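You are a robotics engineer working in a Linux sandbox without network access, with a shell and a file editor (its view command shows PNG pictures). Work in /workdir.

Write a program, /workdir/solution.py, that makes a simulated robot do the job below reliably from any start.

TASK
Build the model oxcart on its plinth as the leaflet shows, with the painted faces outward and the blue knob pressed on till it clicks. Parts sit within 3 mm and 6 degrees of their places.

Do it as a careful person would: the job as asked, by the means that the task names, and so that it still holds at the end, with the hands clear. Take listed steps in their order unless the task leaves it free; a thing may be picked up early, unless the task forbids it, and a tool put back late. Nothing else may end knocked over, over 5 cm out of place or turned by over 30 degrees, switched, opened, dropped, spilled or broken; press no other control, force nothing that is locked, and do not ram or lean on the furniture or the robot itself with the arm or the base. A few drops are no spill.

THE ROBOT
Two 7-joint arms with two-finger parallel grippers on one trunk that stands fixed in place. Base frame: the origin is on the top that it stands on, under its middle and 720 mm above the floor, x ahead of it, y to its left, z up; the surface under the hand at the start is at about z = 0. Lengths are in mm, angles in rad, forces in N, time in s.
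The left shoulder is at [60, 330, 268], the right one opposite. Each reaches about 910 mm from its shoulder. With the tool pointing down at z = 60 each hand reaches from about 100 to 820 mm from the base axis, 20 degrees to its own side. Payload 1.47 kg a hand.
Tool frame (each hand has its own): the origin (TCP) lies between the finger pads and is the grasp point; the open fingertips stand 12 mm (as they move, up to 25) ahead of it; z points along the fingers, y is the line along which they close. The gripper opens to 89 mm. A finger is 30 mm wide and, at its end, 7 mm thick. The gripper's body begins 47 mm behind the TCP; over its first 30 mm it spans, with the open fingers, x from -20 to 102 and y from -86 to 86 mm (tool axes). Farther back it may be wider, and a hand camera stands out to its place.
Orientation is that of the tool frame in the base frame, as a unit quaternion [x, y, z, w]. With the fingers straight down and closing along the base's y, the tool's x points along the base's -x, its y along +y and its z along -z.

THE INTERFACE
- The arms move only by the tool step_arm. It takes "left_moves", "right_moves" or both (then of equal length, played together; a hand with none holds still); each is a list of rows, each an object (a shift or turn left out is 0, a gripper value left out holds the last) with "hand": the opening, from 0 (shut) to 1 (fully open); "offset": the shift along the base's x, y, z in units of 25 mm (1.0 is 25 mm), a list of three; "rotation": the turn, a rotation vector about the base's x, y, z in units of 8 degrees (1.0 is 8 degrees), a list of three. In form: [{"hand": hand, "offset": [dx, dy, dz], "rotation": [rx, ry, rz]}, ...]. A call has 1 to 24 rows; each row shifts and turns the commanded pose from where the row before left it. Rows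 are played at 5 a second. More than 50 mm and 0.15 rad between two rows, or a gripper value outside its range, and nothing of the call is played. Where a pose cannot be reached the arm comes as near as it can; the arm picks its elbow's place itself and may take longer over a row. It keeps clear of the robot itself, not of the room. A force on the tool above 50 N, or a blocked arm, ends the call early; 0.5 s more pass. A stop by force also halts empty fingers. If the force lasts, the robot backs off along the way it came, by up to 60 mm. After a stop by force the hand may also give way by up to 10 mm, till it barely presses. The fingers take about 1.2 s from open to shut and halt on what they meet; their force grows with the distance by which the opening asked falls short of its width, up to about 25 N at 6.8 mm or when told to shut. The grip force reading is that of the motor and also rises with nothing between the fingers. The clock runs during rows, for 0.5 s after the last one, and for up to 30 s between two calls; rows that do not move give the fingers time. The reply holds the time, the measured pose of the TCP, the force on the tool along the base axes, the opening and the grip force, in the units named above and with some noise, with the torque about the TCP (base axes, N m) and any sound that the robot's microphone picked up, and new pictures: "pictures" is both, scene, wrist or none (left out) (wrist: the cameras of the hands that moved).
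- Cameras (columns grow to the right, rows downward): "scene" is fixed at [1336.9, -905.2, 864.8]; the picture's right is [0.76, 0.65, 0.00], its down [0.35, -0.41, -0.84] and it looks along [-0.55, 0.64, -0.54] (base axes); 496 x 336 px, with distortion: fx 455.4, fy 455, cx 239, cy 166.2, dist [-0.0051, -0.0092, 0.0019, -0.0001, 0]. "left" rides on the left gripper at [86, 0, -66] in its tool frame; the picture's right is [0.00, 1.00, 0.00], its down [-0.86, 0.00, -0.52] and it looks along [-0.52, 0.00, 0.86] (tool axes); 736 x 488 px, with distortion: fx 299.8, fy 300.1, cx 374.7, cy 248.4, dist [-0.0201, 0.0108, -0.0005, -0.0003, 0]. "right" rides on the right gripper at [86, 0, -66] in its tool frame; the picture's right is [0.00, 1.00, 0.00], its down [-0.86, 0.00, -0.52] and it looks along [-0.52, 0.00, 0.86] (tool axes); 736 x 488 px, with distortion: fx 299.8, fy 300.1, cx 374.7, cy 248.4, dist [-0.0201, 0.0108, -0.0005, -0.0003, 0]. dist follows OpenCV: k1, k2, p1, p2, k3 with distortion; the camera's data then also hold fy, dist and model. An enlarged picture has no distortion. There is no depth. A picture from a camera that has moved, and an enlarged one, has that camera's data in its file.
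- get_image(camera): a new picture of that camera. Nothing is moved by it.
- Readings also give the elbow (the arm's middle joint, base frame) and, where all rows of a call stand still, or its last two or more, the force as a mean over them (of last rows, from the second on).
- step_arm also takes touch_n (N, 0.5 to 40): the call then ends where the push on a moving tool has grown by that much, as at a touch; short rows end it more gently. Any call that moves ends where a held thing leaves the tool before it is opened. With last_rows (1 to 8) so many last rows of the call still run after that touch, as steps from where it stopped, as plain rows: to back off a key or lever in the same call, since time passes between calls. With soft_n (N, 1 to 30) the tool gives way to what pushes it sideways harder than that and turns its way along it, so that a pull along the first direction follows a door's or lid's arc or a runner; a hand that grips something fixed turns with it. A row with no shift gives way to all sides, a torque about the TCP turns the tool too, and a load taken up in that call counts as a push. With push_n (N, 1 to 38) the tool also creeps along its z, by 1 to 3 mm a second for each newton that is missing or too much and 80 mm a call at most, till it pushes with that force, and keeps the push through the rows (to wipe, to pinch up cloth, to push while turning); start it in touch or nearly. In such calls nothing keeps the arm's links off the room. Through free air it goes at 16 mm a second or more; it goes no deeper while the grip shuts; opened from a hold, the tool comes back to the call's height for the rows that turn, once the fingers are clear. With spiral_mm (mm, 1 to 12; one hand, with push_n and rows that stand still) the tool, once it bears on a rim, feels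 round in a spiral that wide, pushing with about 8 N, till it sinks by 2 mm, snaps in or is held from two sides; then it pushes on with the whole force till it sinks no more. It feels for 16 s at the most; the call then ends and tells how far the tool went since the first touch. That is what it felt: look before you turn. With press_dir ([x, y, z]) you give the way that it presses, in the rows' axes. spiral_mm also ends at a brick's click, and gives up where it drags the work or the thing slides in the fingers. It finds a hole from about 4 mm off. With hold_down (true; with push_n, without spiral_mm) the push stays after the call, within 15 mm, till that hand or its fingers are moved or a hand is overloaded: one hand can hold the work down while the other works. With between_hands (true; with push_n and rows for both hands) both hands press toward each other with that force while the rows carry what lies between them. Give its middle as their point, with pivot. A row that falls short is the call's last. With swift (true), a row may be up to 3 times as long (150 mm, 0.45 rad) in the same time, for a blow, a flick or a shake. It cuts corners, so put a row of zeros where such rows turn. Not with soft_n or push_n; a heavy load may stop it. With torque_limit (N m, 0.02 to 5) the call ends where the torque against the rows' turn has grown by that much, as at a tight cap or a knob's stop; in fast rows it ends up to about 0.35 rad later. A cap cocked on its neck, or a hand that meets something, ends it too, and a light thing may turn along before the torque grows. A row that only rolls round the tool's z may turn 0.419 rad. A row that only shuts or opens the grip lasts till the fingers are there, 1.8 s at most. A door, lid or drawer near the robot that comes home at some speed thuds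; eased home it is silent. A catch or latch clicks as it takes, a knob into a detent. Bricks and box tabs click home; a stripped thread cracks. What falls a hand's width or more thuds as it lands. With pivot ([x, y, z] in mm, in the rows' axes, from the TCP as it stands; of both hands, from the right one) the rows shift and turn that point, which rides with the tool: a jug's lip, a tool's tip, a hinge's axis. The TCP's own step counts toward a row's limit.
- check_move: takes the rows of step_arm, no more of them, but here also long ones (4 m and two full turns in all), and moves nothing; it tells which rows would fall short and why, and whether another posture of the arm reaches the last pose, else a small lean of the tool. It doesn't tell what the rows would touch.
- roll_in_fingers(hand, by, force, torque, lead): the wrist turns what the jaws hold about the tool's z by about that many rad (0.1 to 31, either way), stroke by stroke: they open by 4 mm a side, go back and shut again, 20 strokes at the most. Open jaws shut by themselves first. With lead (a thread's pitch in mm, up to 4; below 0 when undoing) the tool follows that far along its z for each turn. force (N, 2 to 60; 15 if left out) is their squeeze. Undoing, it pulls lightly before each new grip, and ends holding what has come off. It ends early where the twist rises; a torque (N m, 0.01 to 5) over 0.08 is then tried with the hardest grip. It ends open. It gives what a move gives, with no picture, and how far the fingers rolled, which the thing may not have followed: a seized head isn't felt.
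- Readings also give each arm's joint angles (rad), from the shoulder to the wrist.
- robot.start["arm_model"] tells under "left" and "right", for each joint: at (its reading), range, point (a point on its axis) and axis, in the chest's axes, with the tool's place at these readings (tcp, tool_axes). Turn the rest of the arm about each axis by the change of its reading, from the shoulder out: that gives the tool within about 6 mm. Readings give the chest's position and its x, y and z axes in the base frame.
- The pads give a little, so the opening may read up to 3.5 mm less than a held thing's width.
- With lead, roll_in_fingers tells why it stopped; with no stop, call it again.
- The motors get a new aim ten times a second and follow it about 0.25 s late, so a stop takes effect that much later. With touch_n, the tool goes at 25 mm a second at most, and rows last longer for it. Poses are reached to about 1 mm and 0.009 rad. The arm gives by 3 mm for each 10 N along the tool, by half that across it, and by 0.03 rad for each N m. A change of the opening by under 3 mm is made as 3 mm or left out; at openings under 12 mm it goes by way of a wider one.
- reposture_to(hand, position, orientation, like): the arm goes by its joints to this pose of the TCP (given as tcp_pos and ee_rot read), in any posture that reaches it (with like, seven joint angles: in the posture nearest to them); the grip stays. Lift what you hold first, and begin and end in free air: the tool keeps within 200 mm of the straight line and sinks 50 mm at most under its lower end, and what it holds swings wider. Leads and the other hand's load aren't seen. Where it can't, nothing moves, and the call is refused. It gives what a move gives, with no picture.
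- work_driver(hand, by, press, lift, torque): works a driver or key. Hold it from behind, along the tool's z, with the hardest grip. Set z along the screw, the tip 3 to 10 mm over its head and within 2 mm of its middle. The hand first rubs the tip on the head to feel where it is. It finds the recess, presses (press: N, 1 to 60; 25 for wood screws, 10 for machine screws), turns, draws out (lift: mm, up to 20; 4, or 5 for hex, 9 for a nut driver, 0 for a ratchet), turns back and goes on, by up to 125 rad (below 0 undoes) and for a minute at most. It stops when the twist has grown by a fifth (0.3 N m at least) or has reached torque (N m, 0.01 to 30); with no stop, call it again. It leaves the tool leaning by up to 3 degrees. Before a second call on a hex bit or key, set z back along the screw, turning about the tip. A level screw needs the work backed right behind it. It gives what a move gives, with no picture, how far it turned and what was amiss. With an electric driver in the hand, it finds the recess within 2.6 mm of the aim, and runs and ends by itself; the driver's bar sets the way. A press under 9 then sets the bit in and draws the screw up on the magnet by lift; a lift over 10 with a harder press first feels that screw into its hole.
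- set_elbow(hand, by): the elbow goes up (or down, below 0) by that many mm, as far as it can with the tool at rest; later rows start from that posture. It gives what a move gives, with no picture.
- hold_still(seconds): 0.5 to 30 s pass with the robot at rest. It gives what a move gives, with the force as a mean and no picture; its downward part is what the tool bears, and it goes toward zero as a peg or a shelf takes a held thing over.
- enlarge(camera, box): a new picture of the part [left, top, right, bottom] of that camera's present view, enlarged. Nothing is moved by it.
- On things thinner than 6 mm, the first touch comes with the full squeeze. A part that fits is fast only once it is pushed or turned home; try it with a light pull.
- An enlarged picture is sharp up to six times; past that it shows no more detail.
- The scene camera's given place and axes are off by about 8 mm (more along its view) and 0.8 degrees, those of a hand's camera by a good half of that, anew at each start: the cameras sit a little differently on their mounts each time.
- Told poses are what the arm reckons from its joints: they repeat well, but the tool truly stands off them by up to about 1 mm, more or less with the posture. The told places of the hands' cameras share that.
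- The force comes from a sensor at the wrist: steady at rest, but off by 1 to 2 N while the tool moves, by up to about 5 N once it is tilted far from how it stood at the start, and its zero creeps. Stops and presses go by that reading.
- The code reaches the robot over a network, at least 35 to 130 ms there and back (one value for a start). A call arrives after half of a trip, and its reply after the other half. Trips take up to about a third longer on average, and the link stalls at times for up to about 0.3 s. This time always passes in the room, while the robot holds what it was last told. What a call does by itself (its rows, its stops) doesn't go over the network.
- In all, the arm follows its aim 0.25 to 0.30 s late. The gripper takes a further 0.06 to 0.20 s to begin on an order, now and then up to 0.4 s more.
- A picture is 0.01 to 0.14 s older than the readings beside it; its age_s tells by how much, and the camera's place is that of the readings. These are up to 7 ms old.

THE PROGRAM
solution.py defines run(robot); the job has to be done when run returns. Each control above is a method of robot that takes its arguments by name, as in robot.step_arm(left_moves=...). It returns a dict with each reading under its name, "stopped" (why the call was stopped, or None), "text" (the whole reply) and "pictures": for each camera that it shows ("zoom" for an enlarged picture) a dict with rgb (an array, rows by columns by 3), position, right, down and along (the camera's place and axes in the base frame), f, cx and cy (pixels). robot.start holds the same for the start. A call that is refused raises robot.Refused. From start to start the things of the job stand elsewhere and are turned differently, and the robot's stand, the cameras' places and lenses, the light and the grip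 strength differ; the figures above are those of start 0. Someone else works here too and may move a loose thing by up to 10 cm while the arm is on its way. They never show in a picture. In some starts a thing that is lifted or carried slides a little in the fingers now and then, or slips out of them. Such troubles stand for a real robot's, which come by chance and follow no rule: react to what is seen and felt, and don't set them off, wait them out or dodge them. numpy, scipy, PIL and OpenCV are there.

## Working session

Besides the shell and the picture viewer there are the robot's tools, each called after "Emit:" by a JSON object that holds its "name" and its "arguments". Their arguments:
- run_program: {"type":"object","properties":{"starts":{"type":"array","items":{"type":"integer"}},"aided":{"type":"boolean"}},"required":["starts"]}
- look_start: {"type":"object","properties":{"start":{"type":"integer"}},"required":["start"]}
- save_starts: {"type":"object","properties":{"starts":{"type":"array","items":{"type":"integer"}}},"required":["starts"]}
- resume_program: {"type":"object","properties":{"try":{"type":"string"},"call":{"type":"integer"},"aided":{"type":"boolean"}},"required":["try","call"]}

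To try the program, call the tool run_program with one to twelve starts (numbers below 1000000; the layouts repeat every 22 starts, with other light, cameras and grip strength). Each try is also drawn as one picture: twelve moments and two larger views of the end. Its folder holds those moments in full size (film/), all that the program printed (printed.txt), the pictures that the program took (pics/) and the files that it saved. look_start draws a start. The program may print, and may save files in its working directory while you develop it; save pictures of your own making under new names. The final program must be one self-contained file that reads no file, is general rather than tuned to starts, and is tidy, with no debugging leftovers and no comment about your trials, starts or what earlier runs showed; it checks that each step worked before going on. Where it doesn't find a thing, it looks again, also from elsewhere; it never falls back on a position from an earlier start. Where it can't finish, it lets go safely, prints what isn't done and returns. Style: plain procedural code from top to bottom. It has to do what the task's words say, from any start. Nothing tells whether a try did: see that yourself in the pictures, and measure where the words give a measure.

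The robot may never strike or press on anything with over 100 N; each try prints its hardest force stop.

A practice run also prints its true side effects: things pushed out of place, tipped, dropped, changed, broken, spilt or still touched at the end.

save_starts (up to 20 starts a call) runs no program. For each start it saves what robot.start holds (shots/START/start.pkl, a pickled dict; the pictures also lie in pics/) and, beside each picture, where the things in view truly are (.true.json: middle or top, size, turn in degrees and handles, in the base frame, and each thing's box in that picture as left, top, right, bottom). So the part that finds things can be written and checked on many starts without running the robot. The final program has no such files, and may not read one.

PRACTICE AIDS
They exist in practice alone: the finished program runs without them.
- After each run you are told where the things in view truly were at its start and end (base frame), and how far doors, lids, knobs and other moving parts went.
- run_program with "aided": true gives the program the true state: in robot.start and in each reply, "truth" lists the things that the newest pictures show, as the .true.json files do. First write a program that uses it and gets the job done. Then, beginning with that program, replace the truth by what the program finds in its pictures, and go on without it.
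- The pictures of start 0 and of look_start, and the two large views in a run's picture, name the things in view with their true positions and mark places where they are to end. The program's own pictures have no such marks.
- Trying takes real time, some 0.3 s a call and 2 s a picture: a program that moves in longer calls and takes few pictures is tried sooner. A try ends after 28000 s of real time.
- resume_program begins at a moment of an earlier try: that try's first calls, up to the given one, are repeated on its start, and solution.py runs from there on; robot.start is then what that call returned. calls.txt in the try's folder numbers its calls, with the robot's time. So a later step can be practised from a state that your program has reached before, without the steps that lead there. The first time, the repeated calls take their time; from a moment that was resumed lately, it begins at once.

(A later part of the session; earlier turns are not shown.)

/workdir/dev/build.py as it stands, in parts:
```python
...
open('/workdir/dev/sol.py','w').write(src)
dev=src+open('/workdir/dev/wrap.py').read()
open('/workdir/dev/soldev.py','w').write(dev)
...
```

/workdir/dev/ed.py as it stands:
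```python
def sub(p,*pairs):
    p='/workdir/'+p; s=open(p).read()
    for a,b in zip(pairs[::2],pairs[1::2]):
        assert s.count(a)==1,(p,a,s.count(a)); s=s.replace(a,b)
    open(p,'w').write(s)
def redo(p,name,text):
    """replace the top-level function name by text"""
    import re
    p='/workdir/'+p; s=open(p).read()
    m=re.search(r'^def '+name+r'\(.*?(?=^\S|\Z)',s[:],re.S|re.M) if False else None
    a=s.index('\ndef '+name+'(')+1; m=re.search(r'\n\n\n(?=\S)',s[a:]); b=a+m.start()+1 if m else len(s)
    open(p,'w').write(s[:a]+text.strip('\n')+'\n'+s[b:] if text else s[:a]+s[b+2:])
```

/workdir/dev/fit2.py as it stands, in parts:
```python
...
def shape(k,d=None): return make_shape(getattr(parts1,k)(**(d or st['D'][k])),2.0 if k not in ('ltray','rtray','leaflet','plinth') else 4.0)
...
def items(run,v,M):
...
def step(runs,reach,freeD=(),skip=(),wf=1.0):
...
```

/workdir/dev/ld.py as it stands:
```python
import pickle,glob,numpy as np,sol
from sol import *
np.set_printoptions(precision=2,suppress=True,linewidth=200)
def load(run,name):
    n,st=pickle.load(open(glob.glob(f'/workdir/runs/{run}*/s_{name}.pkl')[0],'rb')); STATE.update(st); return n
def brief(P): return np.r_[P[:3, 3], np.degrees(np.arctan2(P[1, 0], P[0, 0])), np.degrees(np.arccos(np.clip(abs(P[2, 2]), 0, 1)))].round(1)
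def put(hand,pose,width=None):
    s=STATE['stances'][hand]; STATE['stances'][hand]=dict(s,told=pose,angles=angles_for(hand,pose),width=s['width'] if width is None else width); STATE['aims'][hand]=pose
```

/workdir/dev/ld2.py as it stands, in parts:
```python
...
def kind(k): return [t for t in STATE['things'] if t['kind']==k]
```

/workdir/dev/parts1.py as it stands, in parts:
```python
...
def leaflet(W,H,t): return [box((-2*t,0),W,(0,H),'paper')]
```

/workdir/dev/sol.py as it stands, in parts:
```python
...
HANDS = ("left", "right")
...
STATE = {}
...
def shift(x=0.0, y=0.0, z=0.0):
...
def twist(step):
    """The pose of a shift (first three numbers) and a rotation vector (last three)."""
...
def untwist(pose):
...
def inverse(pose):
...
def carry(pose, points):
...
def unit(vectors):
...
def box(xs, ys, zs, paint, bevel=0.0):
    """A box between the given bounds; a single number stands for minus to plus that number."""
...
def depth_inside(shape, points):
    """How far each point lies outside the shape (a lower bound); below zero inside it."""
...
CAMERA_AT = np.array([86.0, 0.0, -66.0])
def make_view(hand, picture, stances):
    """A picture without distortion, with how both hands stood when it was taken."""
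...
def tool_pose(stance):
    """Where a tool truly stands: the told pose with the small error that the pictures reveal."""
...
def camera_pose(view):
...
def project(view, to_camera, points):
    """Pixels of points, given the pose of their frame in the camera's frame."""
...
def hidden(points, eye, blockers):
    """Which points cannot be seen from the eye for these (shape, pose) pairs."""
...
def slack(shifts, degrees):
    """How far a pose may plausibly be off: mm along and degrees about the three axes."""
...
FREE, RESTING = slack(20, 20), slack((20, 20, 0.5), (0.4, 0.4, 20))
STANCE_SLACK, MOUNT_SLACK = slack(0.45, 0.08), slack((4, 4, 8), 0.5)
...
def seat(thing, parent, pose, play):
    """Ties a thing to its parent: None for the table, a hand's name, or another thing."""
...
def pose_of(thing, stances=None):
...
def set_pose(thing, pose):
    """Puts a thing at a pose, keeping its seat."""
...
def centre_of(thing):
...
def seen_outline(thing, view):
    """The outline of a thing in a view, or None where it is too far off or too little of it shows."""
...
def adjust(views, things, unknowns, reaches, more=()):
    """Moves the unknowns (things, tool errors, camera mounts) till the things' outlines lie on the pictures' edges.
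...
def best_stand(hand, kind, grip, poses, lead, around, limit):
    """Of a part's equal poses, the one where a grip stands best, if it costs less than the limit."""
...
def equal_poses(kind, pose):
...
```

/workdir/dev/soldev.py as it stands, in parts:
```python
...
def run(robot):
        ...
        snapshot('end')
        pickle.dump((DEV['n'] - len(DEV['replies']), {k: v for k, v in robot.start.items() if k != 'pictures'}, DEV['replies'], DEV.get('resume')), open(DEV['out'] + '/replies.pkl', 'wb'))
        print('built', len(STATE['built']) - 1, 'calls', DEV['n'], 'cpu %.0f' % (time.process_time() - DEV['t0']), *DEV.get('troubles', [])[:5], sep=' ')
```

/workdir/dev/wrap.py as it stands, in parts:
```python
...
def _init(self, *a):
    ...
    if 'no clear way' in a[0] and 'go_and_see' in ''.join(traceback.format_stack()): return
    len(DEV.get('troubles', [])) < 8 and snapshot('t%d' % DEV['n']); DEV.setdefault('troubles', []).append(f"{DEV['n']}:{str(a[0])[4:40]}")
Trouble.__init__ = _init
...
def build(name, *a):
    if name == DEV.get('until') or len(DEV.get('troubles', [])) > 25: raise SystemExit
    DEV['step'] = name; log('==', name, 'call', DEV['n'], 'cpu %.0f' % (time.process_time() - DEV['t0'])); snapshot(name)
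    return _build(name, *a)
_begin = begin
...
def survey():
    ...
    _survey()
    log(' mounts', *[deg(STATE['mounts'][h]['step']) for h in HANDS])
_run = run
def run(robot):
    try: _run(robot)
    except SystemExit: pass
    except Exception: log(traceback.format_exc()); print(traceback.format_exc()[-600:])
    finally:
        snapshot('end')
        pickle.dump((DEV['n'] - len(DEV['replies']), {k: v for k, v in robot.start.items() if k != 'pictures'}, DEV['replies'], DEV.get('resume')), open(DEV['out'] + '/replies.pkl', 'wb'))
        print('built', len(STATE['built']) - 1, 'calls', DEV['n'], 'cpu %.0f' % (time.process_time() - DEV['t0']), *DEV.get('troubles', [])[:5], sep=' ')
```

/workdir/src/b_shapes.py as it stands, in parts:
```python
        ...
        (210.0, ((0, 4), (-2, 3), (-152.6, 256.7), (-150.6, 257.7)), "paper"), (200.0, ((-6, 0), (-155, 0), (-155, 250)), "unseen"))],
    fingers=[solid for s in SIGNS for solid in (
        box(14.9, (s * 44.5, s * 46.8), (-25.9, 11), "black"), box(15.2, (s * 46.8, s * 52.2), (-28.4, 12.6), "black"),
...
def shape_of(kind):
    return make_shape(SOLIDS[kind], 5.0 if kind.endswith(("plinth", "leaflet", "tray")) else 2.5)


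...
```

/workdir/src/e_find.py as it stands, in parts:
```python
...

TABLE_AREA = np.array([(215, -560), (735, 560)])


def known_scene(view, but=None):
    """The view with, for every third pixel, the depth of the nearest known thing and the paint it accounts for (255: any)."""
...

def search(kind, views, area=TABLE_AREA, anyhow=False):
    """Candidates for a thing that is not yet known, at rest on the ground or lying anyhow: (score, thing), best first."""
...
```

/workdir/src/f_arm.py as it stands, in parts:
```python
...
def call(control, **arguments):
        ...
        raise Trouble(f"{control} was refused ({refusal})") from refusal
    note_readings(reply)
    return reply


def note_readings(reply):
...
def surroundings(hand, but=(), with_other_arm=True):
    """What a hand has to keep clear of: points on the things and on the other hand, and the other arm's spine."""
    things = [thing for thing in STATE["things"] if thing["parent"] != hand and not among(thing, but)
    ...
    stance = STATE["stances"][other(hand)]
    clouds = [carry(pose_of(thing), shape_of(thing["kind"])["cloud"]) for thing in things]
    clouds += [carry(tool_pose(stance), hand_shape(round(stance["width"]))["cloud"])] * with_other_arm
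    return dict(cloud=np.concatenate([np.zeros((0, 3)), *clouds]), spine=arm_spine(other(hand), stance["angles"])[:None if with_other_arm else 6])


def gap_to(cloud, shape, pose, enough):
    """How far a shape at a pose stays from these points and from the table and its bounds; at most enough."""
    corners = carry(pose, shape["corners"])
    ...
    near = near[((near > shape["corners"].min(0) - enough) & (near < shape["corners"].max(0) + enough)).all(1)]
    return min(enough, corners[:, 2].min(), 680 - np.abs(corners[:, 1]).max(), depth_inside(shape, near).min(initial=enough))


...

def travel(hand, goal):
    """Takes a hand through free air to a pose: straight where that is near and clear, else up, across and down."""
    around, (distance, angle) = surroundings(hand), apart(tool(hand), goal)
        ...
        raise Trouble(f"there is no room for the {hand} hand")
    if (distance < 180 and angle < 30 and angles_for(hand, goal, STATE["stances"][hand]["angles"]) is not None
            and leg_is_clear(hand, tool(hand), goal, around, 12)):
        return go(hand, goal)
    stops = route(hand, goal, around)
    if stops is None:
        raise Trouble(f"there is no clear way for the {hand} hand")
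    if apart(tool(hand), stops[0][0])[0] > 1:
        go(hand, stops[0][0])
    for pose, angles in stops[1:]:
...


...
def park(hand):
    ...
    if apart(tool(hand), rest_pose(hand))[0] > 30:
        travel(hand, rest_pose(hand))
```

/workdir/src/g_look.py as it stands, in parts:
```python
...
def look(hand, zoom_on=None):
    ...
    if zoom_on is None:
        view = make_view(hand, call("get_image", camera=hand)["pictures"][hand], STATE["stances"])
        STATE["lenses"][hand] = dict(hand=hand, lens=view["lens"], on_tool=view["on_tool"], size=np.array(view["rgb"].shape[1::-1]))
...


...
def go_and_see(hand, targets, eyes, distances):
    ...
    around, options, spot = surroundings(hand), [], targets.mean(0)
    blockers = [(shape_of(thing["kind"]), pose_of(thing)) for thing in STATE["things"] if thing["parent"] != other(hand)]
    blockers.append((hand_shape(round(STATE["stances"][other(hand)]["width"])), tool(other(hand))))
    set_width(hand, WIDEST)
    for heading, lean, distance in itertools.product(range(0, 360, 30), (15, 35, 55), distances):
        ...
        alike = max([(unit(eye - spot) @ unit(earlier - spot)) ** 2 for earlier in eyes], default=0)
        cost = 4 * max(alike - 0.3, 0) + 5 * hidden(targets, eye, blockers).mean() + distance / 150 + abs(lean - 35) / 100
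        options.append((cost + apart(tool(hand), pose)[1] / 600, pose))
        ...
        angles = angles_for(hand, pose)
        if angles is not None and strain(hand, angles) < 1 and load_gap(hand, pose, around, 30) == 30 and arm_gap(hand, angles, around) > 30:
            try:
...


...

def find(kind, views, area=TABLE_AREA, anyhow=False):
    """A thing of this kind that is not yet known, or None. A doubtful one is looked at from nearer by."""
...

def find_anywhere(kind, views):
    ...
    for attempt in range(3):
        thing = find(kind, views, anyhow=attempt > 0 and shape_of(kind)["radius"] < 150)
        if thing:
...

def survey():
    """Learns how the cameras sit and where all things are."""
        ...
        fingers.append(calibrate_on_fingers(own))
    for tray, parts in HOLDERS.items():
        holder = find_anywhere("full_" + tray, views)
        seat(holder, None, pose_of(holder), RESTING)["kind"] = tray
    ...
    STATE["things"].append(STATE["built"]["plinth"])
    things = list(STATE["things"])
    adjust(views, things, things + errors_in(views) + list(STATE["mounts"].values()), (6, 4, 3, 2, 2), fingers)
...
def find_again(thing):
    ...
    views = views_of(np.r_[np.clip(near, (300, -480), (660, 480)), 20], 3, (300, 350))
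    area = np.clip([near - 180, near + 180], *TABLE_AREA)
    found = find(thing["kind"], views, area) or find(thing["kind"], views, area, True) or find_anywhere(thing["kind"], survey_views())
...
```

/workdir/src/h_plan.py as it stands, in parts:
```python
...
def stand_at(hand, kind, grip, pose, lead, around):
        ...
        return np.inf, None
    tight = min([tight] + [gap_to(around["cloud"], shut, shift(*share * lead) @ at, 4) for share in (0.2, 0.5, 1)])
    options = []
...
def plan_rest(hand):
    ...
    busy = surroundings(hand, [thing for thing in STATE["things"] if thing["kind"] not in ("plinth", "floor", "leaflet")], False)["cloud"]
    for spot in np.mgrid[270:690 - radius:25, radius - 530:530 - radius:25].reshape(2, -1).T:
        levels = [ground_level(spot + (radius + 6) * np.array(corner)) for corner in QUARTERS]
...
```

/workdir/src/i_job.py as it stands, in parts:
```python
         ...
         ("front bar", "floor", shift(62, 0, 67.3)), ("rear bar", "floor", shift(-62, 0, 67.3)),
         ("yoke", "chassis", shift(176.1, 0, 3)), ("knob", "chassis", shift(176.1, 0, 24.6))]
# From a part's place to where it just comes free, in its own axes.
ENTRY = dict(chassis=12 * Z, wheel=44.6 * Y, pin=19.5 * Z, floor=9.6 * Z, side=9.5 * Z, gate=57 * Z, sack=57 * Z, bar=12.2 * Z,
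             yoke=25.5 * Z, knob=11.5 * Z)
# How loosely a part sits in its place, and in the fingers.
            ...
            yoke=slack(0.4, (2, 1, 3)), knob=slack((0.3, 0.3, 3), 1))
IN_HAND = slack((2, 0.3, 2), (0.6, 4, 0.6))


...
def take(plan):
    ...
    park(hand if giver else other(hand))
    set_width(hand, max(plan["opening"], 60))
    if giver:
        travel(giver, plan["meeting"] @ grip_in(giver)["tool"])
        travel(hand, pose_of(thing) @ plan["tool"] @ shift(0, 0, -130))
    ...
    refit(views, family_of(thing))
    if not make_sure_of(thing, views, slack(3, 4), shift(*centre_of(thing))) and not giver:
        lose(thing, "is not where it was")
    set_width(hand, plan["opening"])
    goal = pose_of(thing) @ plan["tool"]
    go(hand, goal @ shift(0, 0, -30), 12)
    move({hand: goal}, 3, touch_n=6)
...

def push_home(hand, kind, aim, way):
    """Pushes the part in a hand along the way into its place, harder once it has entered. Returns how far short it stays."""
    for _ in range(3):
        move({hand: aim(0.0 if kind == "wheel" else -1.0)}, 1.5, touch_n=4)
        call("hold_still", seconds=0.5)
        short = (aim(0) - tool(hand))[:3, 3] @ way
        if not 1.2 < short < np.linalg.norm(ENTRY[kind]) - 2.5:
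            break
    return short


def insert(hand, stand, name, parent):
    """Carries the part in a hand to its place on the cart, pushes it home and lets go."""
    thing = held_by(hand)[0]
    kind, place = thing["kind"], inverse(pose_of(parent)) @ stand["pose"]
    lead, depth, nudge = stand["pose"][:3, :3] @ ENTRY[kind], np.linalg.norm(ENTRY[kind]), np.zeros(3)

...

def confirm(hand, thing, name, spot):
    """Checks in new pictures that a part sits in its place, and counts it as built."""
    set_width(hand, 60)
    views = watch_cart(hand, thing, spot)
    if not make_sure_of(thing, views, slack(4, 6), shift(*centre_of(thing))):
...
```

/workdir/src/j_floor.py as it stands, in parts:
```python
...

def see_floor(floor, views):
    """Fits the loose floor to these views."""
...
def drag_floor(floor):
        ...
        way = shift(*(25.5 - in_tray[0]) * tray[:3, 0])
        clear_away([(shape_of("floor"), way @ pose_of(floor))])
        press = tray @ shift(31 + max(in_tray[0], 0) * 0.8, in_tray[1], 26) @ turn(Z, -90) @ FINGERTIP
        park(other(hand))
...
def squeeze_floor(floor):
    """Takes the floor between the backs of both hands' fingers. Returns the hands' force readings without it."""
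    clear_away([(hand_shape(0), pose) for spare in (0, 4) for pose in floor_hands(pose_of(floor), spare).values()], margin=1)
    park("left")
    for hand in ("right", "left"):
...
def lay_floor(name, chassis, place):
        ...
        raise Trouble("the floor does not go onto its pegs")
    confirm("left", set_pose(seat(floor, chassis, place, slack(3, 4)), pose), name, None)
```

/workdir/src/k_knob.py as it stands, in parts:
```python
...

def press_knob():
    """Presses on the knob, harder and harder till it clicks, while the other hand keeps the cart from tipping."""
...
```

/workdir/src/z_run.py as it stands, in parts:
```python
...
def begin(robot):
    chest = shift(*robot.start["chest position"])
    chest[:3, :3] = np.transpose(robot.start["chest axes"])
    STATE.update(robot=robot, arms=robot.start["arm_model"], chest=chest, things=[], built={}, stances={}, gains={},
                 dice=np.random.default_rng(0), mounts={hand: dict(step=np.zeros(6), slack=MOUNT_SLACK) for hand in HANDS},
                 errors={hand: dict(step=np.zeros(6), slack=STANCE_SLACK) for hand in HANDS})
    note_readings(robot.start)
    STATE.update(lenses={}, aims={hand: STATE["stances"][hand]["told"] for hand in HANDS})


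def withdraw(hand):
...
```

View /tmp/m.png

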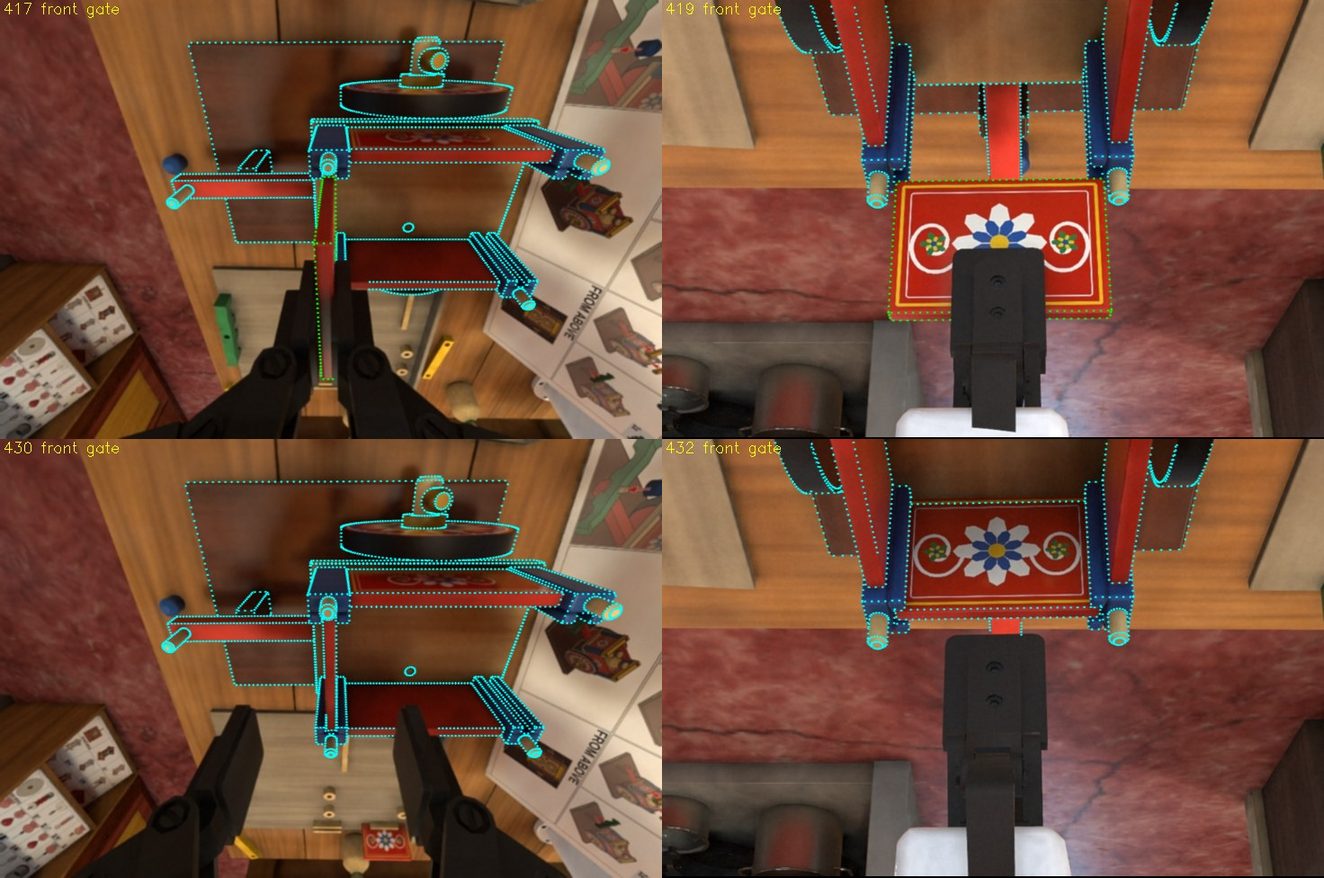

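```bash
cd /workdir; cp -r src /tmp/src_before_021; cat > /tmp/e.py <<'E'
from ed import *
# --- tables
sub('src/b_shapes.py','''    fingers=[solid''','''    tables=[dict(box((-800, 0), 550, 0.05, "table"), flat=True), box((-620, 30), (566, 700), (40, 81), "unseen"),
            box((-260, -170), (610, 700), (81, 150), "unseen"), box((-620, 0), (665, 700), (81, 380), "unseen")],
    fingers=[solid''',
'''5.0 if kind.endswith(("plinth", "leaflet", "tray")) else 2.5)''','''10.0 if kind == "tables" else 5.0 if kind.endswith(("plinth", "leaflet", "tray")) else 2.5)''')
sub('src/e_find.py','''TABLE_AREA = np.array([(215, -560), (735, 560)])


''','''def table_area():
    """The lowest and the highest corner of the part of the table that lies before the robot."""
    return pose_of(STATE["tables"])[:2, 3] + np.array([(-560, -550), (5, 550)])


''','def search(kind, views, area=TABLE_AREA, anyhow=False):','def search(kind, views, area, anyhow):')
sub('src/g_look.py','def find(kind, views, area=TABLE_AREA, anyhow=False):','def find(kind, views, area, anyhow=False):',
'find(kind, views, anyhow=attempt > 0 and','find(kind, views, table_area(), attempt > 0 and',
'*TABLE_AREA)','*table_area())',
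'''    for tray, parts in HOLDERS.items():
        holder''','''    find_table(views)
    for tray, parts in HOLDERS.items():
        holder''',
'''def survey():''','''def find_table(views):
    """Fits the table's edges, and with them the higher table and the mill that stand to its left."""
    tables, fits = STATE["tables"], []
    for aside in (-45, -15, 15, 45):
        tables["step"] = np.array([0, aside, 0, 0, 0, 0.0])
        adjust(views, [tables], [tables], (30, 20, 12, 6, 3))
        fits.append((agreement(tables, views)[0], tables["step"]))
    tables["step"] = max(fits, key=lambda fit: fit[0])[1]


def survey():''',
'things = list(STATE["things"])','things = STATE["things"][1:]')
sub('src/z_run.py','''    note_readings(robot.start)
''','''    note_readings(robot.start)
    STATE["tables"] = seat(dict(kind="tables"), None, shift(705, -35, 0), slack((20, 40, 0.01), (0.01, 0.01, 1)))
    STATE["things"].append(STATE["tables"])
''')
sub('src/f_arm.py','''from these points and from the table and its bounds; at most enough."""''','''from these points and from the table; at most enough."""''',
'corners[:, 2].min(), 680 - np.abs(corners[:, 1]).max(), depth','corners[:, 2].min(), depth')
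sub('src/h_plan.py','''    for spot in np.mgrid[270:690 - radius:25, radius - 530:530 - radius:25].reshape(2, -1).T:''',
'''    for spot in table_area()[1] - np.mgrid[radius + 30:430:25, radius + 50:1070 - radius:25].reshape(2, -1).T:''')
# --- rows, low carrying
redo('src/f_arm.py','move','''
def rows_between(starts, ends, pace):
    """For each hand the rows, equally many, that take it straight from one pose to another by pace mm a row at most."""
    steps = {hand: np.r_[(ends[hand] - starts[hand])[:3, 3] / 25, np.degrees(untwist(ends[hand] @ inverse(starts[hand]))[3:]) / 8] for hand in ends}
    count = int(max(max(np.linalg.norm(step[:3]) * 25 / pace, np.linalg.norm(step[3:]) * 1.2) for step in steps.values())) + 1
    return {hand: [dict(offset=list(step[:3] / count), rotation=list(step[3:] / count))] * count for hand, step in steps.items()}


def play(rows, **options):
    """Plays the hands' rows. Returns why it was stopped, or None."""
    for first in range(0, max(map(len, rows.values())), 24):
        stopped = call("step_arm", **{hand + "_moves": own[first:first + 24] for hand, own in rows.items()}, **options)["stopped"]
        if stopped:
            STATE["aims"].update({hand: STATE["stances"][hand]["told"] for hand in rows})
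            return stopped
    return None


def move(goals, pace=30.0, **options):
    """Moves hands straight to poses. Returns why it was stopped, or None."""
    starts = dict(STATE["aims"])
    ends = {hand: goal @ inverse(twist(STATE["errors"][hand]["step"])) for hand, goal in goals.items()}
    STATE["aims"].update(ends)
    stopped = play(rows_between(starts, ends, pace), **options)
    for hand in ends if "row's line" in (stopped or "") else ():
        way, done = (ends[hand] - starts[hand])[:3, 3], (STATE["aims"][hand] - starts[hand])[:3, 3]
        STATE["aims"][hand] = between(starts[hand], ends[hand], done @ way / (way @ way + 1e-6))
    return stopped
''')
sub('src/f_arm.py','''def travel(hand, goal):
    """Takes a hand through free air to a pose: straight where that is near and clear, else up, across and down."""''','''def low_route(hand, goal, around):
    """Poses along the straight way to a pose, only so high that the hand and its load clear what stands there; or None."""
    start, angles, last = tool(hand), STATE["stances"][hand]["angles"], angles_for(hand, goal)
    if last is None:
        return None

    def cells(points):
        return tuple(np.clip(points[:, :2] / 5 + 200, 0, 399).astype(int).T)

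    cloud, heights = surroundings(hand, (), False)["cloud"], np.zeros((400, 400), np.float32)
    np.maximum.at(heights, cells(cloud), cloud[:, 2])
    heights = cv2.dilate(heights, cv2.getStructuringElement(cv2.MORPH_ELLIPSE, (9, 9))) + 20
    load, poses, levels = np.concatenate([carry(place, shape["cloud"]) for shape, place in loads_of(hand)]), [], [start[2, 3]]
    for share in np.linspace(0, 1, int(max(apart(start, goal)[0] / 14, np.abs(last - angles).max() / 0.1)) + 2):
        poses.append(arm_at(hand, angles + share * (last - angles))[0])
        poses[-1][:3, 3] = (start + share * (goal - start))[:3, 3] * (1, 1, 0)
        points = carry(poses[-1], load)
        levels.append((heights[cells(points)] - points[:, 2]).max())
    levels = np.max([levels[:-1], levels[1:], levels[2:] + [goal[2, 3]]], axis=0)
    levels = np.minimum(np.maximum.accumulate(levels), np.maximum.accumulate(levels[::-1])[::-1])
    poses = [shift(0, 0, level) @ pose for level, pose in zip(levels, poses)]
    for pose in poses:
        angles = angles_for(hand, pose, angles)
        if angles is None or arm_gap(hand, angles, around) < 0 or load_gap(hand, pose, around, 8) < 8:
            return None
    return poses if leg_is_clear(hand, start, poses[0], around, 8) and leg_is_clear(hand, poses[-1], goal, around, 8) else None


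def follow(hand, poses):
    """Carries what a hand holds steadily along these poses."""
    legs = zip([STATE["aims"][hand]] + poses, poses)
    STATE["errors"][hand], STATE["aims"][hand] = dict(step=np.zeros(6), slack=STANCE_SLACK), poses[-1]
    stopped = play({hand: [row for start, end in legs for row in rows_between({hand: start}, {hand: end}, 15)[hand]]})
    if stopped:
        raise Trouble(f"the {hand} hand was {stopped}")


def travel(hand, goal):
    """Takes a hand through free air to a pose: straight where that is near and clear, else up, across and down. Parts are carried low."""''',
'''    if (distance < 180 and angle < 30 and angles_for(hand, goal, STATE["stances"][hand]["angles"]) is not None
            and leg_is_clear(hand, tool(hand), goal, around, 12)):
        return go(hand, goal)
''','''    if (distance < 180 and angle < 30 and angles_for(hand, goal, STATE["stances"][hand]["angles"]) is not None
            and leg_is_clear(hand, tool(hand), goal, around, 12)):
        return go(hand, goal, 12 if held_by(hand) else 30)
    poses = held_by(hand) and low_route(hand, goal, around)
    if poses:
        follow(hand, poses)
        return go(hand, goal, 12)
''')
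redo('src/f_arm.py','load_gap','''
def loads_of(hand):
    """The shapes of a hand and of what it holds, with their poses in the tool frame."""
    return ([(hand_shape(round(STATE["stances"][hand]["width"])), np.eye(4))]
            + [(shape_of(thing["kind"]), inverse(tool(hand)) @ pose_of(thing)) for thing in held_by(hand)])


def load_gap(hand, pose, around, enough):
    """How far a hand and what it holds would stay from all else, with the tool at this pose."""
    return min(gap_to(around["cloud"], shape, pose @ place, enough) for shape, place in loads_of(hand))
''')
sub('src/f_arm.py','''    note_readings(reply)
    return reply
''','''    note_readings(reply)
    STATE["heard"] += str(reply.get("heard") or "")
    return reply
''','''        travel(hand, rest_pose(hand))
''','''        travel(hand, rest_pose(hand))


def park_both():
    """Parks both hands, first the one that can get away."""
    try:
        park("left")
    except Trouble:
        park("right")
    for hand in HANDS:
        park(hand)
''')
sub('src/z_run.py','things=[], built={},','things=[], built={}, missed=[], heard="",')
E
dev/py /tmp/e.py; cat > dev/vw.py <<'E'
"""views of an earlier run, offline"""
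from ld import *
import json
from PIL import Image
_R={}
def replies(run):
    if run not in _R:
        d=glob.glob(f'/workdir/runs/{run}*')[0]; n0,st,reps,_=pickle.load(open(d+'/replies.pkl','rb')); _R[run]=d,n0,reps
    return _R[run]
def picture_calls(run,a=0,b=10**9):
    d,n0,reps=replies(run); return [n0+i+1 for i,(c,r) in enumerate(reps) if c in('get_image','enlarge') and a<=n0+i+1<=b]
def view(run,n):
    d,n0,reps=replies(run); i=n-n0-1
    STATE['errors']={h:dict(step=np.zeros(6),slack=STANCE_SLACK) for h in HANDS}
    for c,r in reps[max(0,i-3):i+1]: note_readings(r)
    (cam,p),=reps[i][1]['pictures'].items()
    f=(glob.glob(f'{d}/pics/{n:03d}_*.png')+glob.glob(f'{d}/pics/{n-n0:03d}_*.png'))[0]
    hand=cam if cam in HANDS else min(HANDS,key=lambda h:np.linalg.norm(carry(tool(h),CAMERA_AT)-p['position']))
    v=make_view(hand,dict(p,rgb=np.array(Image.open(f).convert('RGB'))),STATE['stances']); v['n']=n; return v
def draw(v,things,gain=1.2):
    im=np.clip(v['rgb']*gain,0,255).astype(np.uint8)
    for t in things:
        line=seen_outline(t,v)
        if line is None: continue
        for p in project(v,inverse(camera_pose(v))@pose_of(t,v['stances']),line['points']): cv2.circle(im,tuple((p*16).round().astype(int)),10,(0,255,255),-1,cv2.LINE_AA,4)
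    cv2.putText(im,str(v['n']),(3,15),0,0.55,(255,255,0)); return Image.fromarray(im)
def upgrade(y=-35):
    if 'tables' not in STATE:
        STATE['tables']=seat(dict(kind='tables'),None,shift(705,y,0),slack((20,40,0.01),(0.01,0.01,1))); STATE['things'].insert(0,STATE['tables'])
    STATE.setdefault('missed',[]); STATE.setdefault('heard','')
E
python dev/build.py; cat > /tmp/a.py <<'E'
from vw import *
import time
print(len(shape_of('tables')['cloud']))
for run in ('020_start1','020_start3','020_start4','013_start0'):
    STATE.clear(); load(run,'chassis'); upgrade(); vs=[view(run,n) for n in picture_calls(run)[:16]]
    t=time.time(); find_table(vs); print(run,brief(pose_of(STATE['tables'])),agreement(STATE['tables'],vs),time.time()-t)
E
dev/py /tmp/a.py
```

```text
3409Traceback (most recent call last):
  File "/tmp/a.py", line 5, in <module>
    STATE.clear(); load(run,'chassis'); upgrade(); vs=[view(run,n) for n in picture_calls(run)[:16]]
                                                       ~~~~^^^^^^^
  File "/workdir/dev/vw.py", line 17, in view
    f=(glob.glob(f'{d}/pics/{n:03d}_*.png')+glob.glob(f'{d}/pics/{n-n0:03d}_*.png'))[0]
      ~~~~~~~~~~~~~~~~~~~~~~~~~~~~~~~~~~~~~~~~~~~~~~~~~~~~~~~~~~~~~~~~~~~~~~~~~~~~~~^^^
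IndexError: list index out of range
```

```bash
cd /workdir; cat > /tmp/a.py <<'E'
from vw import *
for run in ('020_start1','021_start1'):
    print(picture_calls(run)[:20], len(picture_calls(run))); print(sorted(f.split('/')[-1] for f in glob.glob(f'/workdir/runs/{run}/pics/*.png'))[:22])
E
dev/py /tmp/a.py; head -8 runs/020_start1/calls.txt | cut -c1-200
```

```text
[4, 7, 10, 13, 16, 19, 22, 25, 29, 32, 35, 38, 41, 44, 47, 50, 56, 69, 71, 74] 188
['000_left.png', '000_right.png', '000_scene.png', '005_left.png', '008_left.png', '012_left.png', '015_left.png', '019_left.png', '022_left.png', '026_left.png', '029_left.png', '035_right.png', '038_right.png', '042_right.png', '045_right.png', '049_right.png', '052_right.png', '056_right.png', '060_right.png', '068_right.png', '085_right.png', '087_zoom.png']
[696, 709, 711, 714, 716, 728, 730, 737, 744, 747, 750, 756, 763, 766, 769, 775, 782, 785, 788, 794] 41
['1082_right.png', '1085_right.png', '1088_right.png', '746_zoom.png', '752_left.png', '765_left.png', '767_zoom.png', '770_left.png', '772_zoom.png', '784_left.png', '786_zoom.png', '794_right.png', '801_right.png', '804_right.png', '807_right.png', '813_right.png', '821_right.png', '824_right.png', '827_right.png', '833_right.png', '840_right.png', '843_right.png']
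1 2.7 s reposture_to
2 9.2 s reposture_to
3 10.4 s hold_still
4 10.5 s get_image
5 12.5 s reposture_to
6 13.7 s hold_still
7 13.8 s get_image
8 15.6 s reposture_to
```

```bash
cd /workdir; cat > /tmp/e.py <<'E'
from ed import *
sub('dev/vw.py',"""    f=(glob.glob(f'{d}/pics/{n:03d}_*.png')+glob.glob(f'{d}/pics/{n-n0:03d}_*.png'))[0]
""","""    pc=picture_calls(run); f=sorted(glob.glob(f'{d}/pics/*.png'),key=lambda f:int(f.split('/')[-1].split('_')[0]))[pc.index(n)-len(pc)]
""")
E
dev/py /tmp/e.py; cat > /tmp/a.py <<'E'
from vw import *
import time
for run in ('020_start1','020_start3','020_start4','013_start0'):
    STATE.clear(); load(run,'chassis'); upgrade(); vs=[view(run,n) for n in picture_calls(run)[:16]]
    t=time.time(); find_table(vs); print(run,brief(pose_of(STATE['tables'])),agreement(STATE['tables'],vs),time.time()-t)
E
dev/py /tmp/a.py
```

```text
020_start1 [708.4 -61.   -0.    0.1   0. ] (np.float32(0.8538216), 0.0, 1907) 3.7707715034484863
020_start3 [708.5 -61.8  -0.    0.    0. ] (np.float32(0.76954085), 0.0, 1896) 1.7846169471740723
020_start4 [708.4 -11.1  -0.    0.    0. ] (np.float32(0.812681), 0.0, 1866) 1.8257975578308105
013_start0 [708.2 -10.7  -0.    0.    0. ] (np.float32(0.8250018), 0.0, 1995) 1.848494291305542
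```

```bash
cd /workdir; cat > /tmp/e.py <<'E'
from ed import *
sub('src/z_run.py','missed=[], heard="",','tried=[], heard="",')
sub('dev/vw.py',"'missed'","'tried'")
sub('src/f_arm.py','''    clouds = [carry(pose_of(thing), shape_of(thing["kind"])["cloud"]) for thing in things]
    clouds += [carry(tool_pose(stance), hand_shape(round(stance["width"]))["cloud"])] * with_other_arm
    return dict(cloud=np.concatenate([np.zeros((0, 3)), *clouds]), spine=arm_spine(other(hand), stance["angles"])[:None if with_other_arm else 6])
''','''    shapes = [(shape_of(thing["kind"]), pose_of(thing)) for thing in things] + [(hand_shape(round(stance["width"])), tool_pose(stance))] * with_other_arm
    return dict(shapes=shapes, cloud=np.concatenate([carry(pose, shape["cloud"]) for shape, pose in shapes]),
                spine=arm_spine(other(hand), stance["angles"])[:None if with_other_arm else 6])
''','keep clear of: points on the things and on the other hand, and','keep clear of: the things and the other hand, as shapes and as points, and')
sub('src/g_look.py','''    blockers = [(shape_of(thing["kind"]), pose_of(thing)) for thing in STATE["things"] if thing["parent"] != other(hand)]
    blockers.append((hand_shape(round(STATE["stances"][other(hand)]["width"])), tool(other(hand))))
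''','','5 * hidden(targets, eye, blockers).mean()','6 * hidden(targets, eye, around["shapes"]).mean()')
sub('src/h_plan.py','''    tight = min([tight] + [gap_to''','''    cost += 4 * hidden(carry(pose, shape_of(kind)["skin"][:12, :3]), carry(back, CAMERA_AT), around["shapes"]).mean() ** 2
    cost += 2 * sum(max(apart(at, earlier)) < 16 for earlier in STATE["tried"] if np.abs(earlier - at).max() < 16)
    tight = min([tight] + [gap_to''')
sub('src/i_job.py','''    goal = pose_of(thing) @ plan["tool"]
    go(hand, goal @ shift(0, 0, -30), 12)''','''    goal = pose_of(thing) @ plan["tool"]
    go(hand, goal @ shift(0, 0, -30), 12)''',
'''    set_width(hand, max(plan["opening"], 60))
''','''    set_width(hand, max(plan["opening"], 60))
    STATE["tried"].append(pose_of(thing) @ plan["tool"])
''',
'''shift(*centre_of(thing))) and not giver:''','''shift(*centre_of(thing))) and not giver and agreement(thing, views)[2] > 15:''',
'''IN_HAND =''','''# The kind of part that keeps a part from coming out again.
LOCKED_BY = dict(plinth="plinth", chassis="chassis", wheel="pin", floor="floor", side="gate", gate="bar", yoke="knob")
IN_HAND =''')
redo('src/i_job.py','push_home','''
def push_home(hand, kind, aim, way):
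    """Pushes the part in a hand along the way into its place. Returns how far short it stays."""
    mouth, felt = np.linalg.norm(ENTRY[kind]) - 2.5, kind == "wheel"
    for _ in range(4):
        move({hand: aim(0.0 if kind == "wheel" else -1.0)}, 1.5, touch_n=4)
        call("hold_still", seconds=0.5)
        check_hold(hand)
        if (aim(0) - tool(hand))[:3, 3] @ way > mouth and not felt:
            felt = True
            move({hand: aim_of(hand)}, push_n=8, spiral_mm=3, press_dir=list(way))
        short = (aim(0) - tool(hand))[:3, 3] @ way
        if not (4 if kind == "knob" else 1.2) < short < mouth:
            break
    return short
''')
redo('src/i_job.py','insert','''
def watch_joint(hand, pose, lead):
    """Brings the other hand's camera to see a held part and what it is to enter. Returns the spot it looks at, or None."""
    thing, cloud = held_by(hand)[0], surroundings(hand, (), False)["cloud"]
    shape = shape_of(thing["kind"])
    mating = cloud[depth_inside(shape, carry(inverse(pose), cloud)) < 2]
    targets = np.r_[carry(pose_of(thing), shape["skin"][:40, :3]), mating[np.argsort(-mating @ lead)[:20]] + HOVER * Z]
    return targets.mean(0) - HOVER * Z if go_and_see(other(hand), targets, [carry(tool(hand), CAMERA_AT)], (250, 320, 390)) else None


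def insert(hand, stand, name, parent):
    """Carries the part in a hand to its place on the cart, pushes it home and lets go."""
    thing = held_by(hand)[0]
    kind, place = thing["kind"], inverse(pose_of(parent)) @ stand["pose"]
    lead, depth, nudge = stand["pose"][:3, :3] @ ENTRY[kind], np.linalg.norm(ENTRY[kind]), np.zeros(3)

    def aim(short):
        return pose_of(parent) @ place @ shift(*short * unit(ENTRY[kind]) + nudge) @ inverse(pose_of(thing)) @ tool(hand)

    park(other(hand))
    travel(hand, shift(0, 0, HOVER) @ aim(depth + 4))
    spot = watch_joint(hand, stand["pose"], lead)
    watch_cart(hand, thing, spot)
    if apart(aim(0), stand["pose"] @ grip_in(hand)["tool"])[0] > 6 or load_gap(hand, aim(depth + 4), surroundings(hand), 1) < 0:
        raise Trouble(f"the {kind} or the cart has shifted")
    STATE.update(heard="", tried=STATE["tried"] + [aim(0)])
    for attempt in range(5):
        go(hand, aim(depth + 4), 8)
        watch_cart(hand, thing, spot)
        nudge = np.cross(unit(ENTRY[kind]), STATE["dice"].normal(0, 0.3 * attempt, 3))
        go(hand, aim(depth + 3), 8)
        if push_home(hand, kind, aim, -unit(lead)) < (5 if kind == "knob" else 1.5):
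            let_go(hand, stand["opening"], parent, place)
            set_width(hand, 60)
            return confirm(name, thing, watch_cart(hand, thing, spot))
    go(hand, aim(depth + 4), 8)
    put_down(hand)
    lose(thing, "does not go into its place")
''')
redo('src/i_job.py','confirm','''
def confirm(name, thing, views):
    """Counts a part as built if the views show it in its place."""
    STATE["built"].pop(name, None)
    if not make_sure_of(thing, views, slack(4, 6), shift(*centre_of(thing))):
        lose(thing, "is not to be seen in its place")
    distance, angle = apart(twist(thing["step"] * ((1, 1, 0.4, 1, 1, 1) if name == "knob" else 1)), np.eye(4))
    if distance > 2.2 or angle > 4.5:
        seen, edges = pose_of(thing), agreement(thing, views)[0]
        if agreement(seat(thing, thing["parent"], thing["seat"], FREE), views)[0] < edges - 0.15:
            seat(thing, None, seen, slack(3, 4))
            raise Trouble(f"the {name} does not sit in its place")
    thing["slack"] = PLAY[thing["kind"]]
    STATE["built"][name] = thing


def inspect():
    """Looks the cart over. A part that has left its place is struck off, to be set in again."""
    built = STATE["built"]
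    views = views_of(carry(pose_of(built["plinth"]), np.array([-10, 0, 100])), 4, (280, 340))
    refit(views, list(built.values()))
    for name, thing in list(built.items()):
        edges, _, count = agreement(thing, views)
        locked = any(part["kind"] == LOCKED_BY.get(thing["kind"]) for part in built.values())
        if count > 30 and not locked and (edges < 0.5 or np.linalg.norm(thing["step"][:3]) > 2.2):
            thing["slack"] = slack(3, 4)
            confirm(name, thing, views)
''')
sub('src/i_job.py','IN_HAND = slack((2, 0.3, 2), (0.6, 4, 0.6))','IN_HAND = slack((2, 0.3, 2), (0.6, 4, 0.6))\nHOVER = 18.0',
'shift(176.1, 0, 24.6)','shift(176.1, 0, 25.3)','knob=11.5 * Z','knob=10.8 * Z')
sub('src/j_floor.py','''        clear_away([(shape_of("floor"), way @ pose_of(floor))])
''','''        make_room(way @ pose_of(floor), 3)
''','''    clear_away([(hand_shape(0), pose) for spare in (0, 4) for pose in floor_hands(pose_of(floor), spare).values()], margin=1)
''','''    make_room(pose_of(floor), 1)
''','''def see_floor(''','''def make_room(pose, margin):
    """Sets aside what would be in the way of the floor at this pose, or of the hands at its ends."""
    hands = [(hand_shape(0), at) for spare in (0, 4) for at in floor_hands(pose, spare).values()]
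    clear_away([(shape_of("floor"), pose)] + hands, margin=margin)


def see_floor(''',
'''    confirm("left", set_pose(seat(floor, chassis, place, slack(3, 4)), pose), name, None)''','''    set_pose(seat(floor, chassis, place, slack(3, 4)), pose)
    set_width("left", 60)
    confirm(name, floor, watch_cart("left", floor, None))''')
redo('src/k_knob.py','press_knob','''
def clicked():
    return "snap" in STATE["heard"] or "click" in STATE["heard"]


def press_knob():
    """Presses on the knob, harder and harder till it clicks, while the other hand keeps the cart from tipping."""
    chassis, knob = pose_of(STATE["built"]["chassis"]), STATE["built"]["knob"]
    rise = (inverse(chassis) @ pose_of(knob))[2, 3]
    hand, poses = plan_press(chassis @ shift(176.1, 0, rise + 20.6), chassis @ shift(62, 0, 89.8))
    order = sorted(HANDS, key=lambda each: poses[each][0, 3])
    park_both()
    for each in order:
        set_width(each, 0)
        travel(each, shift(0, 0, 45) @ poses[each])
    for each, press in ((other(hand), 4), (hand, 0)):
        go(each, shift(0, 0, 12) @ poses[each], 12)
        move({each: shift(0, 0, -10) @ poses[each]}, 1.5, touch_n=3)
        move({each: shift(0, 0, -press) @ aim_of(each)}, 1)
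    for _ in range(22):
        move({hand: shift(0, 0, -1.8) @ aim_of(hand)})
        call("hold_still", seconds=0.5)
        if clicked() or STATE["stances"][hand]["force"][2] > 38 or tool(hand)[2, 3] < poses[hand][2, 3] - 14:
            break
    for each in (hand, other(hand)):
        move({each: shift(0, 0, 45) @ poses[each]}, 8)
    park_both()
    if not clicked():
        raise Trouble("the knob does not click")
''')
redo('src/z_run.py','recover','''
def recover():
    """Sets things right after a trouble, so that the work can go on."""
    call("hold_still", seconds=1.5)
    for hand in HANDS:
        check_hold(hand)
    for hand in HANDS:
        withdraw(hand)
    for hand in HANDS:
        if held_by(hand) and not any(name.endswith(held_by(hand)[0]["kind"]) for name, _, _ in steps_left()[:1]):
            put_down(hand)
    for thing in STATE["things"]:
        if thing.get("lost"):
            find_again(thing)
            STATE["shaken"] = np.linalg.norm(centre_of(thing) - centre_of(STATE["built"]["plinth"])) < 200
''')
redo('src/z_run.py','build','''
def steps_left():
    return [step for step in STEPS if step[0] not in STATE["built"]]


def build(name, parent, place):
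    (lay_floor if name == "floor" else fit_part)(name, STATE["built"][parent], place)


def build_cart():
    """Works through the leaflet. After a trouble it sets things right and goes on, as long as it makes headway."""
    troubles, fewest = [], len(STEPS)
    while len(troubles) < 12:
        try:
            if troubles:
                recover()
            if STATE.pop("shaken", False):
                inspect()
            while steps_left():
                build(*steps_left()[0])
                if len(steps_left()) < fewest:
                    troubles, fewest = [], len(steps_left())
            if not clicked():
                press_knob()
            return inspect()
        except Trouble as trouble:
            troubles.append(trouble)
    raise troubles[-1]


def stand_clear():
    """Sets down what the hands still hold and takes them away from the work."""
    for action, hand in itertools.product((check_hold, withdraw, put_down, park, park), HANDS):
        try:
            if action is not put_down or held_by(hand):
                action(hand)
        except Trouble:
            continue
''')
redo('src/z_run.py','run','''
def run(robot):
    begin(robot)
    try:
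        survey()
        build_cart()
        print("The oxcart is built and the knob has clicked.")
    except Trouble as trouble:
        print(f"Stopped: {trouble}. Not done:", ", ".join([name for name, _, _ in steps_left()] + ["the knob's click"] * (not clicked())) or "the last check")
    stand_clear()
''')
sub('dev/wrap.py','''def confirm(hand, thing, name, spot):
    goal = pose_of(dict(thing, step=np.zeros(6)))
    try: return _confirm(hand, thing, name, spot)
    finally: log(' confirm', name, deg(thing['step']))''','''def confirm(name, thing, views):
    before = deg(thing['step'])
    try: return _confirm(name, thing, views)
    finally: log(' confirm', name, before, deg(thing['step']), np.array(agreement(thing, views)))
_inspect = inspect
def inspect():
    snapshot('inspect%d' % DEV['n']); n = DEV['n']; global refit
    def spy(views, things, *a):
        keep(views, things, *a)
        for k, t in STATE['built'].items(): log(' inspect', k, deg(t['step']).round(1), np.array(agreement(t, views)))
    keep, refit = refit, spy
    try: return _inspect()
    finally: refit = keep
_pk = press_knob
def press_knob():
    log('== press', DEV['n']); snapshot('press'); return _pk()''',
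"""    DEV['step'] = name; log('==', name, 'call', DEV['n'], 'cpu %.0f' % (time.process_time() - DEV['t0'])); snapshot(name)
""","""    if DEV.get('step') != name: snapshot(name)
    DEV['step'] = name; log('==', name, 'call', DEV['n'], 'cpu %.0f' % (time.process_time() - DEV['t0']))
""","""    len(DEV.get('troubles', [])) < 8 and""","""    if 'nowhere' in a[0]: DEV['nowhere'] = DEV.get('nowhere', 0) + 1
    if DEV.get('nowhere', 0) > 1: raise SystemExit
    len(DEV.get('troubles', [])) < 12 and""",
"""log(' mounts',""","""log(' table', brief(pose_of(STATE['tables'])), ' mounts',""")
E
dev/py /tmp/e.py; python dev/build.py; cat > /tmp/a.py <<'E'
from vw import *
import time
run='020_start1'
load(run,'t432'); upgrade(-61)
floor=STATE['built']['floor']; gate=[t for t in STATE['things'] if t['kind']=='gate' and pose_of(t)[2,3]>50][0]
st=dict(STATE['stances']); vs=[view(run,430),view(run,432)]
for v in vs: v['stances']=st
seen=pose_of(gate); print(agreement(gate,vs))
seat(gate,floor,STEPS[8][2],FREE); print(agreement(gate,vs))
E
dev/py /tmp/a.py
```

```text
(np.float32(0.95348835), np.float32(0.59956306), 126)
(np.float32(0.9121622), np.float32(0.66954), 145)
```

```bash
cd /workdir; cat > /tmp/e.py <<'E'
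from ed import *
sub('src/i_job.py','''    STATE.update(heard="", tried=STATE["tried"] + [aim(0)])
''','''    STATE["tried"].append(aim(0))
    if kind == "knob":
        STATE["heard"] = ""
''')
E
dev/py /tmp/e.py; python dev/build.py; cat > /tmp/a.py <<'E'
from vw import *
import time
for name,parent,place in STEPS:
    if name=='floor': continue
    STATE.clear(); load('021_start1' if name=='knob' else '020_start1',name.replace(' ','_')); upgrade(-61)
    for h in HANDS: put(h,rest_pose(h),60)
    kind=name.split()[-1]; parent=STATE['built'][parent]
    goals, lead = equal_poses(kind, pose_of(parent) @ place), (pose_of(parent) @ place)[:3, :3] @ ENTRY[kind]
    t=time.time(); plan=plan_fetch(loose_parts(kind),goals,lead+15*Z); t1=time.time()-t
    if plan is None: print(name,'no plan'); continue
    h,th=plan['hand'],plan['thing']; put(h,shift(0,0,40)@pose_of(th)@plan['tool'],plan['width']); seat(th,h,inverse(plan['tool']),IN_HAND)['width']=plan['width']
    stand=best_stand(h,kind,grip_in(h),goals,lead+15*Z,surroundings(h,(),False),18)
    goal=shift(*lead+unit(lead)*4+18*Z)@stand['pose']@grip_in(h)['tool']
    t=time.time(); r=low_route(h,goal,surroundings(h))
    print(name,h,'%.2f %.1fs %.1fs'%(plan['cost'],t1,time.time()-t),brief(tool(h)).round(),brief(goal).round(),r and [int(p[2,3]) for p in r][::2])
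E
dev/py /tmp/a.py
```

```text
chassis right 0.00 2.3s 0.1s [ 430. -351.   81.   -4.    0.] [482. -78. 121.   2.   0.] [82, 129, 157, 158, 159, 158, 121, 121, 121, 121, 121]
left wheel right 0.12 0.7s 0.1s [ 505. -271.  160.   -4.    0.] [436.  36. 147.   2.   0.] [159, 159, 195, 208, 213, 222, 223, 223, 224, 224, 214, 211]
right wheel right 0.22 0.3s 0.1s [ 505. -270.  160.   -3.    0.] [ 430. -194.  144. -178.   15.] [160, 160, 160, 160, 160, 160, 160, 178, 199, 204, 206, 208, 209, 209, 209]
left pin right 2.95 20.4s 0.1s [ 659. -217.   97.   54.   15.] [437.  20. 150.  92.  15.] [96, 96, 96, 96, 96, 130, 150, 150, 154, 180, 195, 195, 195]
right pin right 2.82 13.5s 0.1s [653. -25.  89.  85.  15.] [ 443. -178.  150.   92.   15.] [118, 156, 174, 174, 174, 174, 174, 183, 194, 194, 194]
left side left 1.27 7.7s 0.1s [440. 236. 124.   0.   0.] [ 439.  -35.  188. -179.    0.] [124, 124, 124, 124, 124, 124, 184, 210, 219, 219, 218, 214, 210, 210]
right side left 1.49 3.1s 0.1s [440. 285. 124.   0.   0.] [ 441. -123.  188. -178.    0.] [124, 124, 124, 124, 124, 124, 162, 211, 236, 238, 246, 246, 256, 256, 254, 209]
front gate left 0.43 0.6s 0.1s [505. 333. 109.   0.   0.] [501. -78. 233.  92.   0.] [108, 108, 108, 108, 108, 108, 108, 108, 108, 108, 108, 242, 243, 243, 243, 243]
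rear gate left 0.44 0.2s 0.1s [404. 333. 108.   0.   0.] [379. -81. 233.  92.   0.] [109, 109, 109, 109, 109, 109, 109, 109, 109, 109, 109, 243, 243, 243, 243, 243]
front sack left 0.32 0.9s 0.1s [451. 399. 122.  42.   1.] [ 469.  -78.  254. -178.    0.] [121, 121, 121, 121, 121, 121, 121, 121, 121, 121, 121, 121, 121, 202, 245, 264, 264, 264, 264]
rear sack left 0.85 2.4s 0.2s [260. 364. 121.   8.  15.] [415. -78. 253.  47.  15.] [121, 121, 121, 121, 121, 130, 130, 131, 131, 132, 132, 132, 132, 220, 264, 264, 264, 268]
front bar left 5.84 6.8s 0.2s [316. 233.  68. -98.   2.] [502. -46. 212.  92.   0.] [76, 76, 76, 76, 76, 76, 76, 76, 76, 79, 105, 123, 168, 209, 213, 214, 214, 214, 214]
rear bar no plan
yoke left 1.56 2.5s 0.2s [650. 152.  80. -93.   1.] [617. -42. 154.  92.   0.] [79, 79, 79, 79, 79, 79, 79, 79, 79, 79, 79, 79, 139, 139, 155, 159, 159, 159, 159]
knob right 3.90 6.8s 0.1s [664. -67.  71. 150.  14.] [616. -72. 161.  77.  15.] None
```

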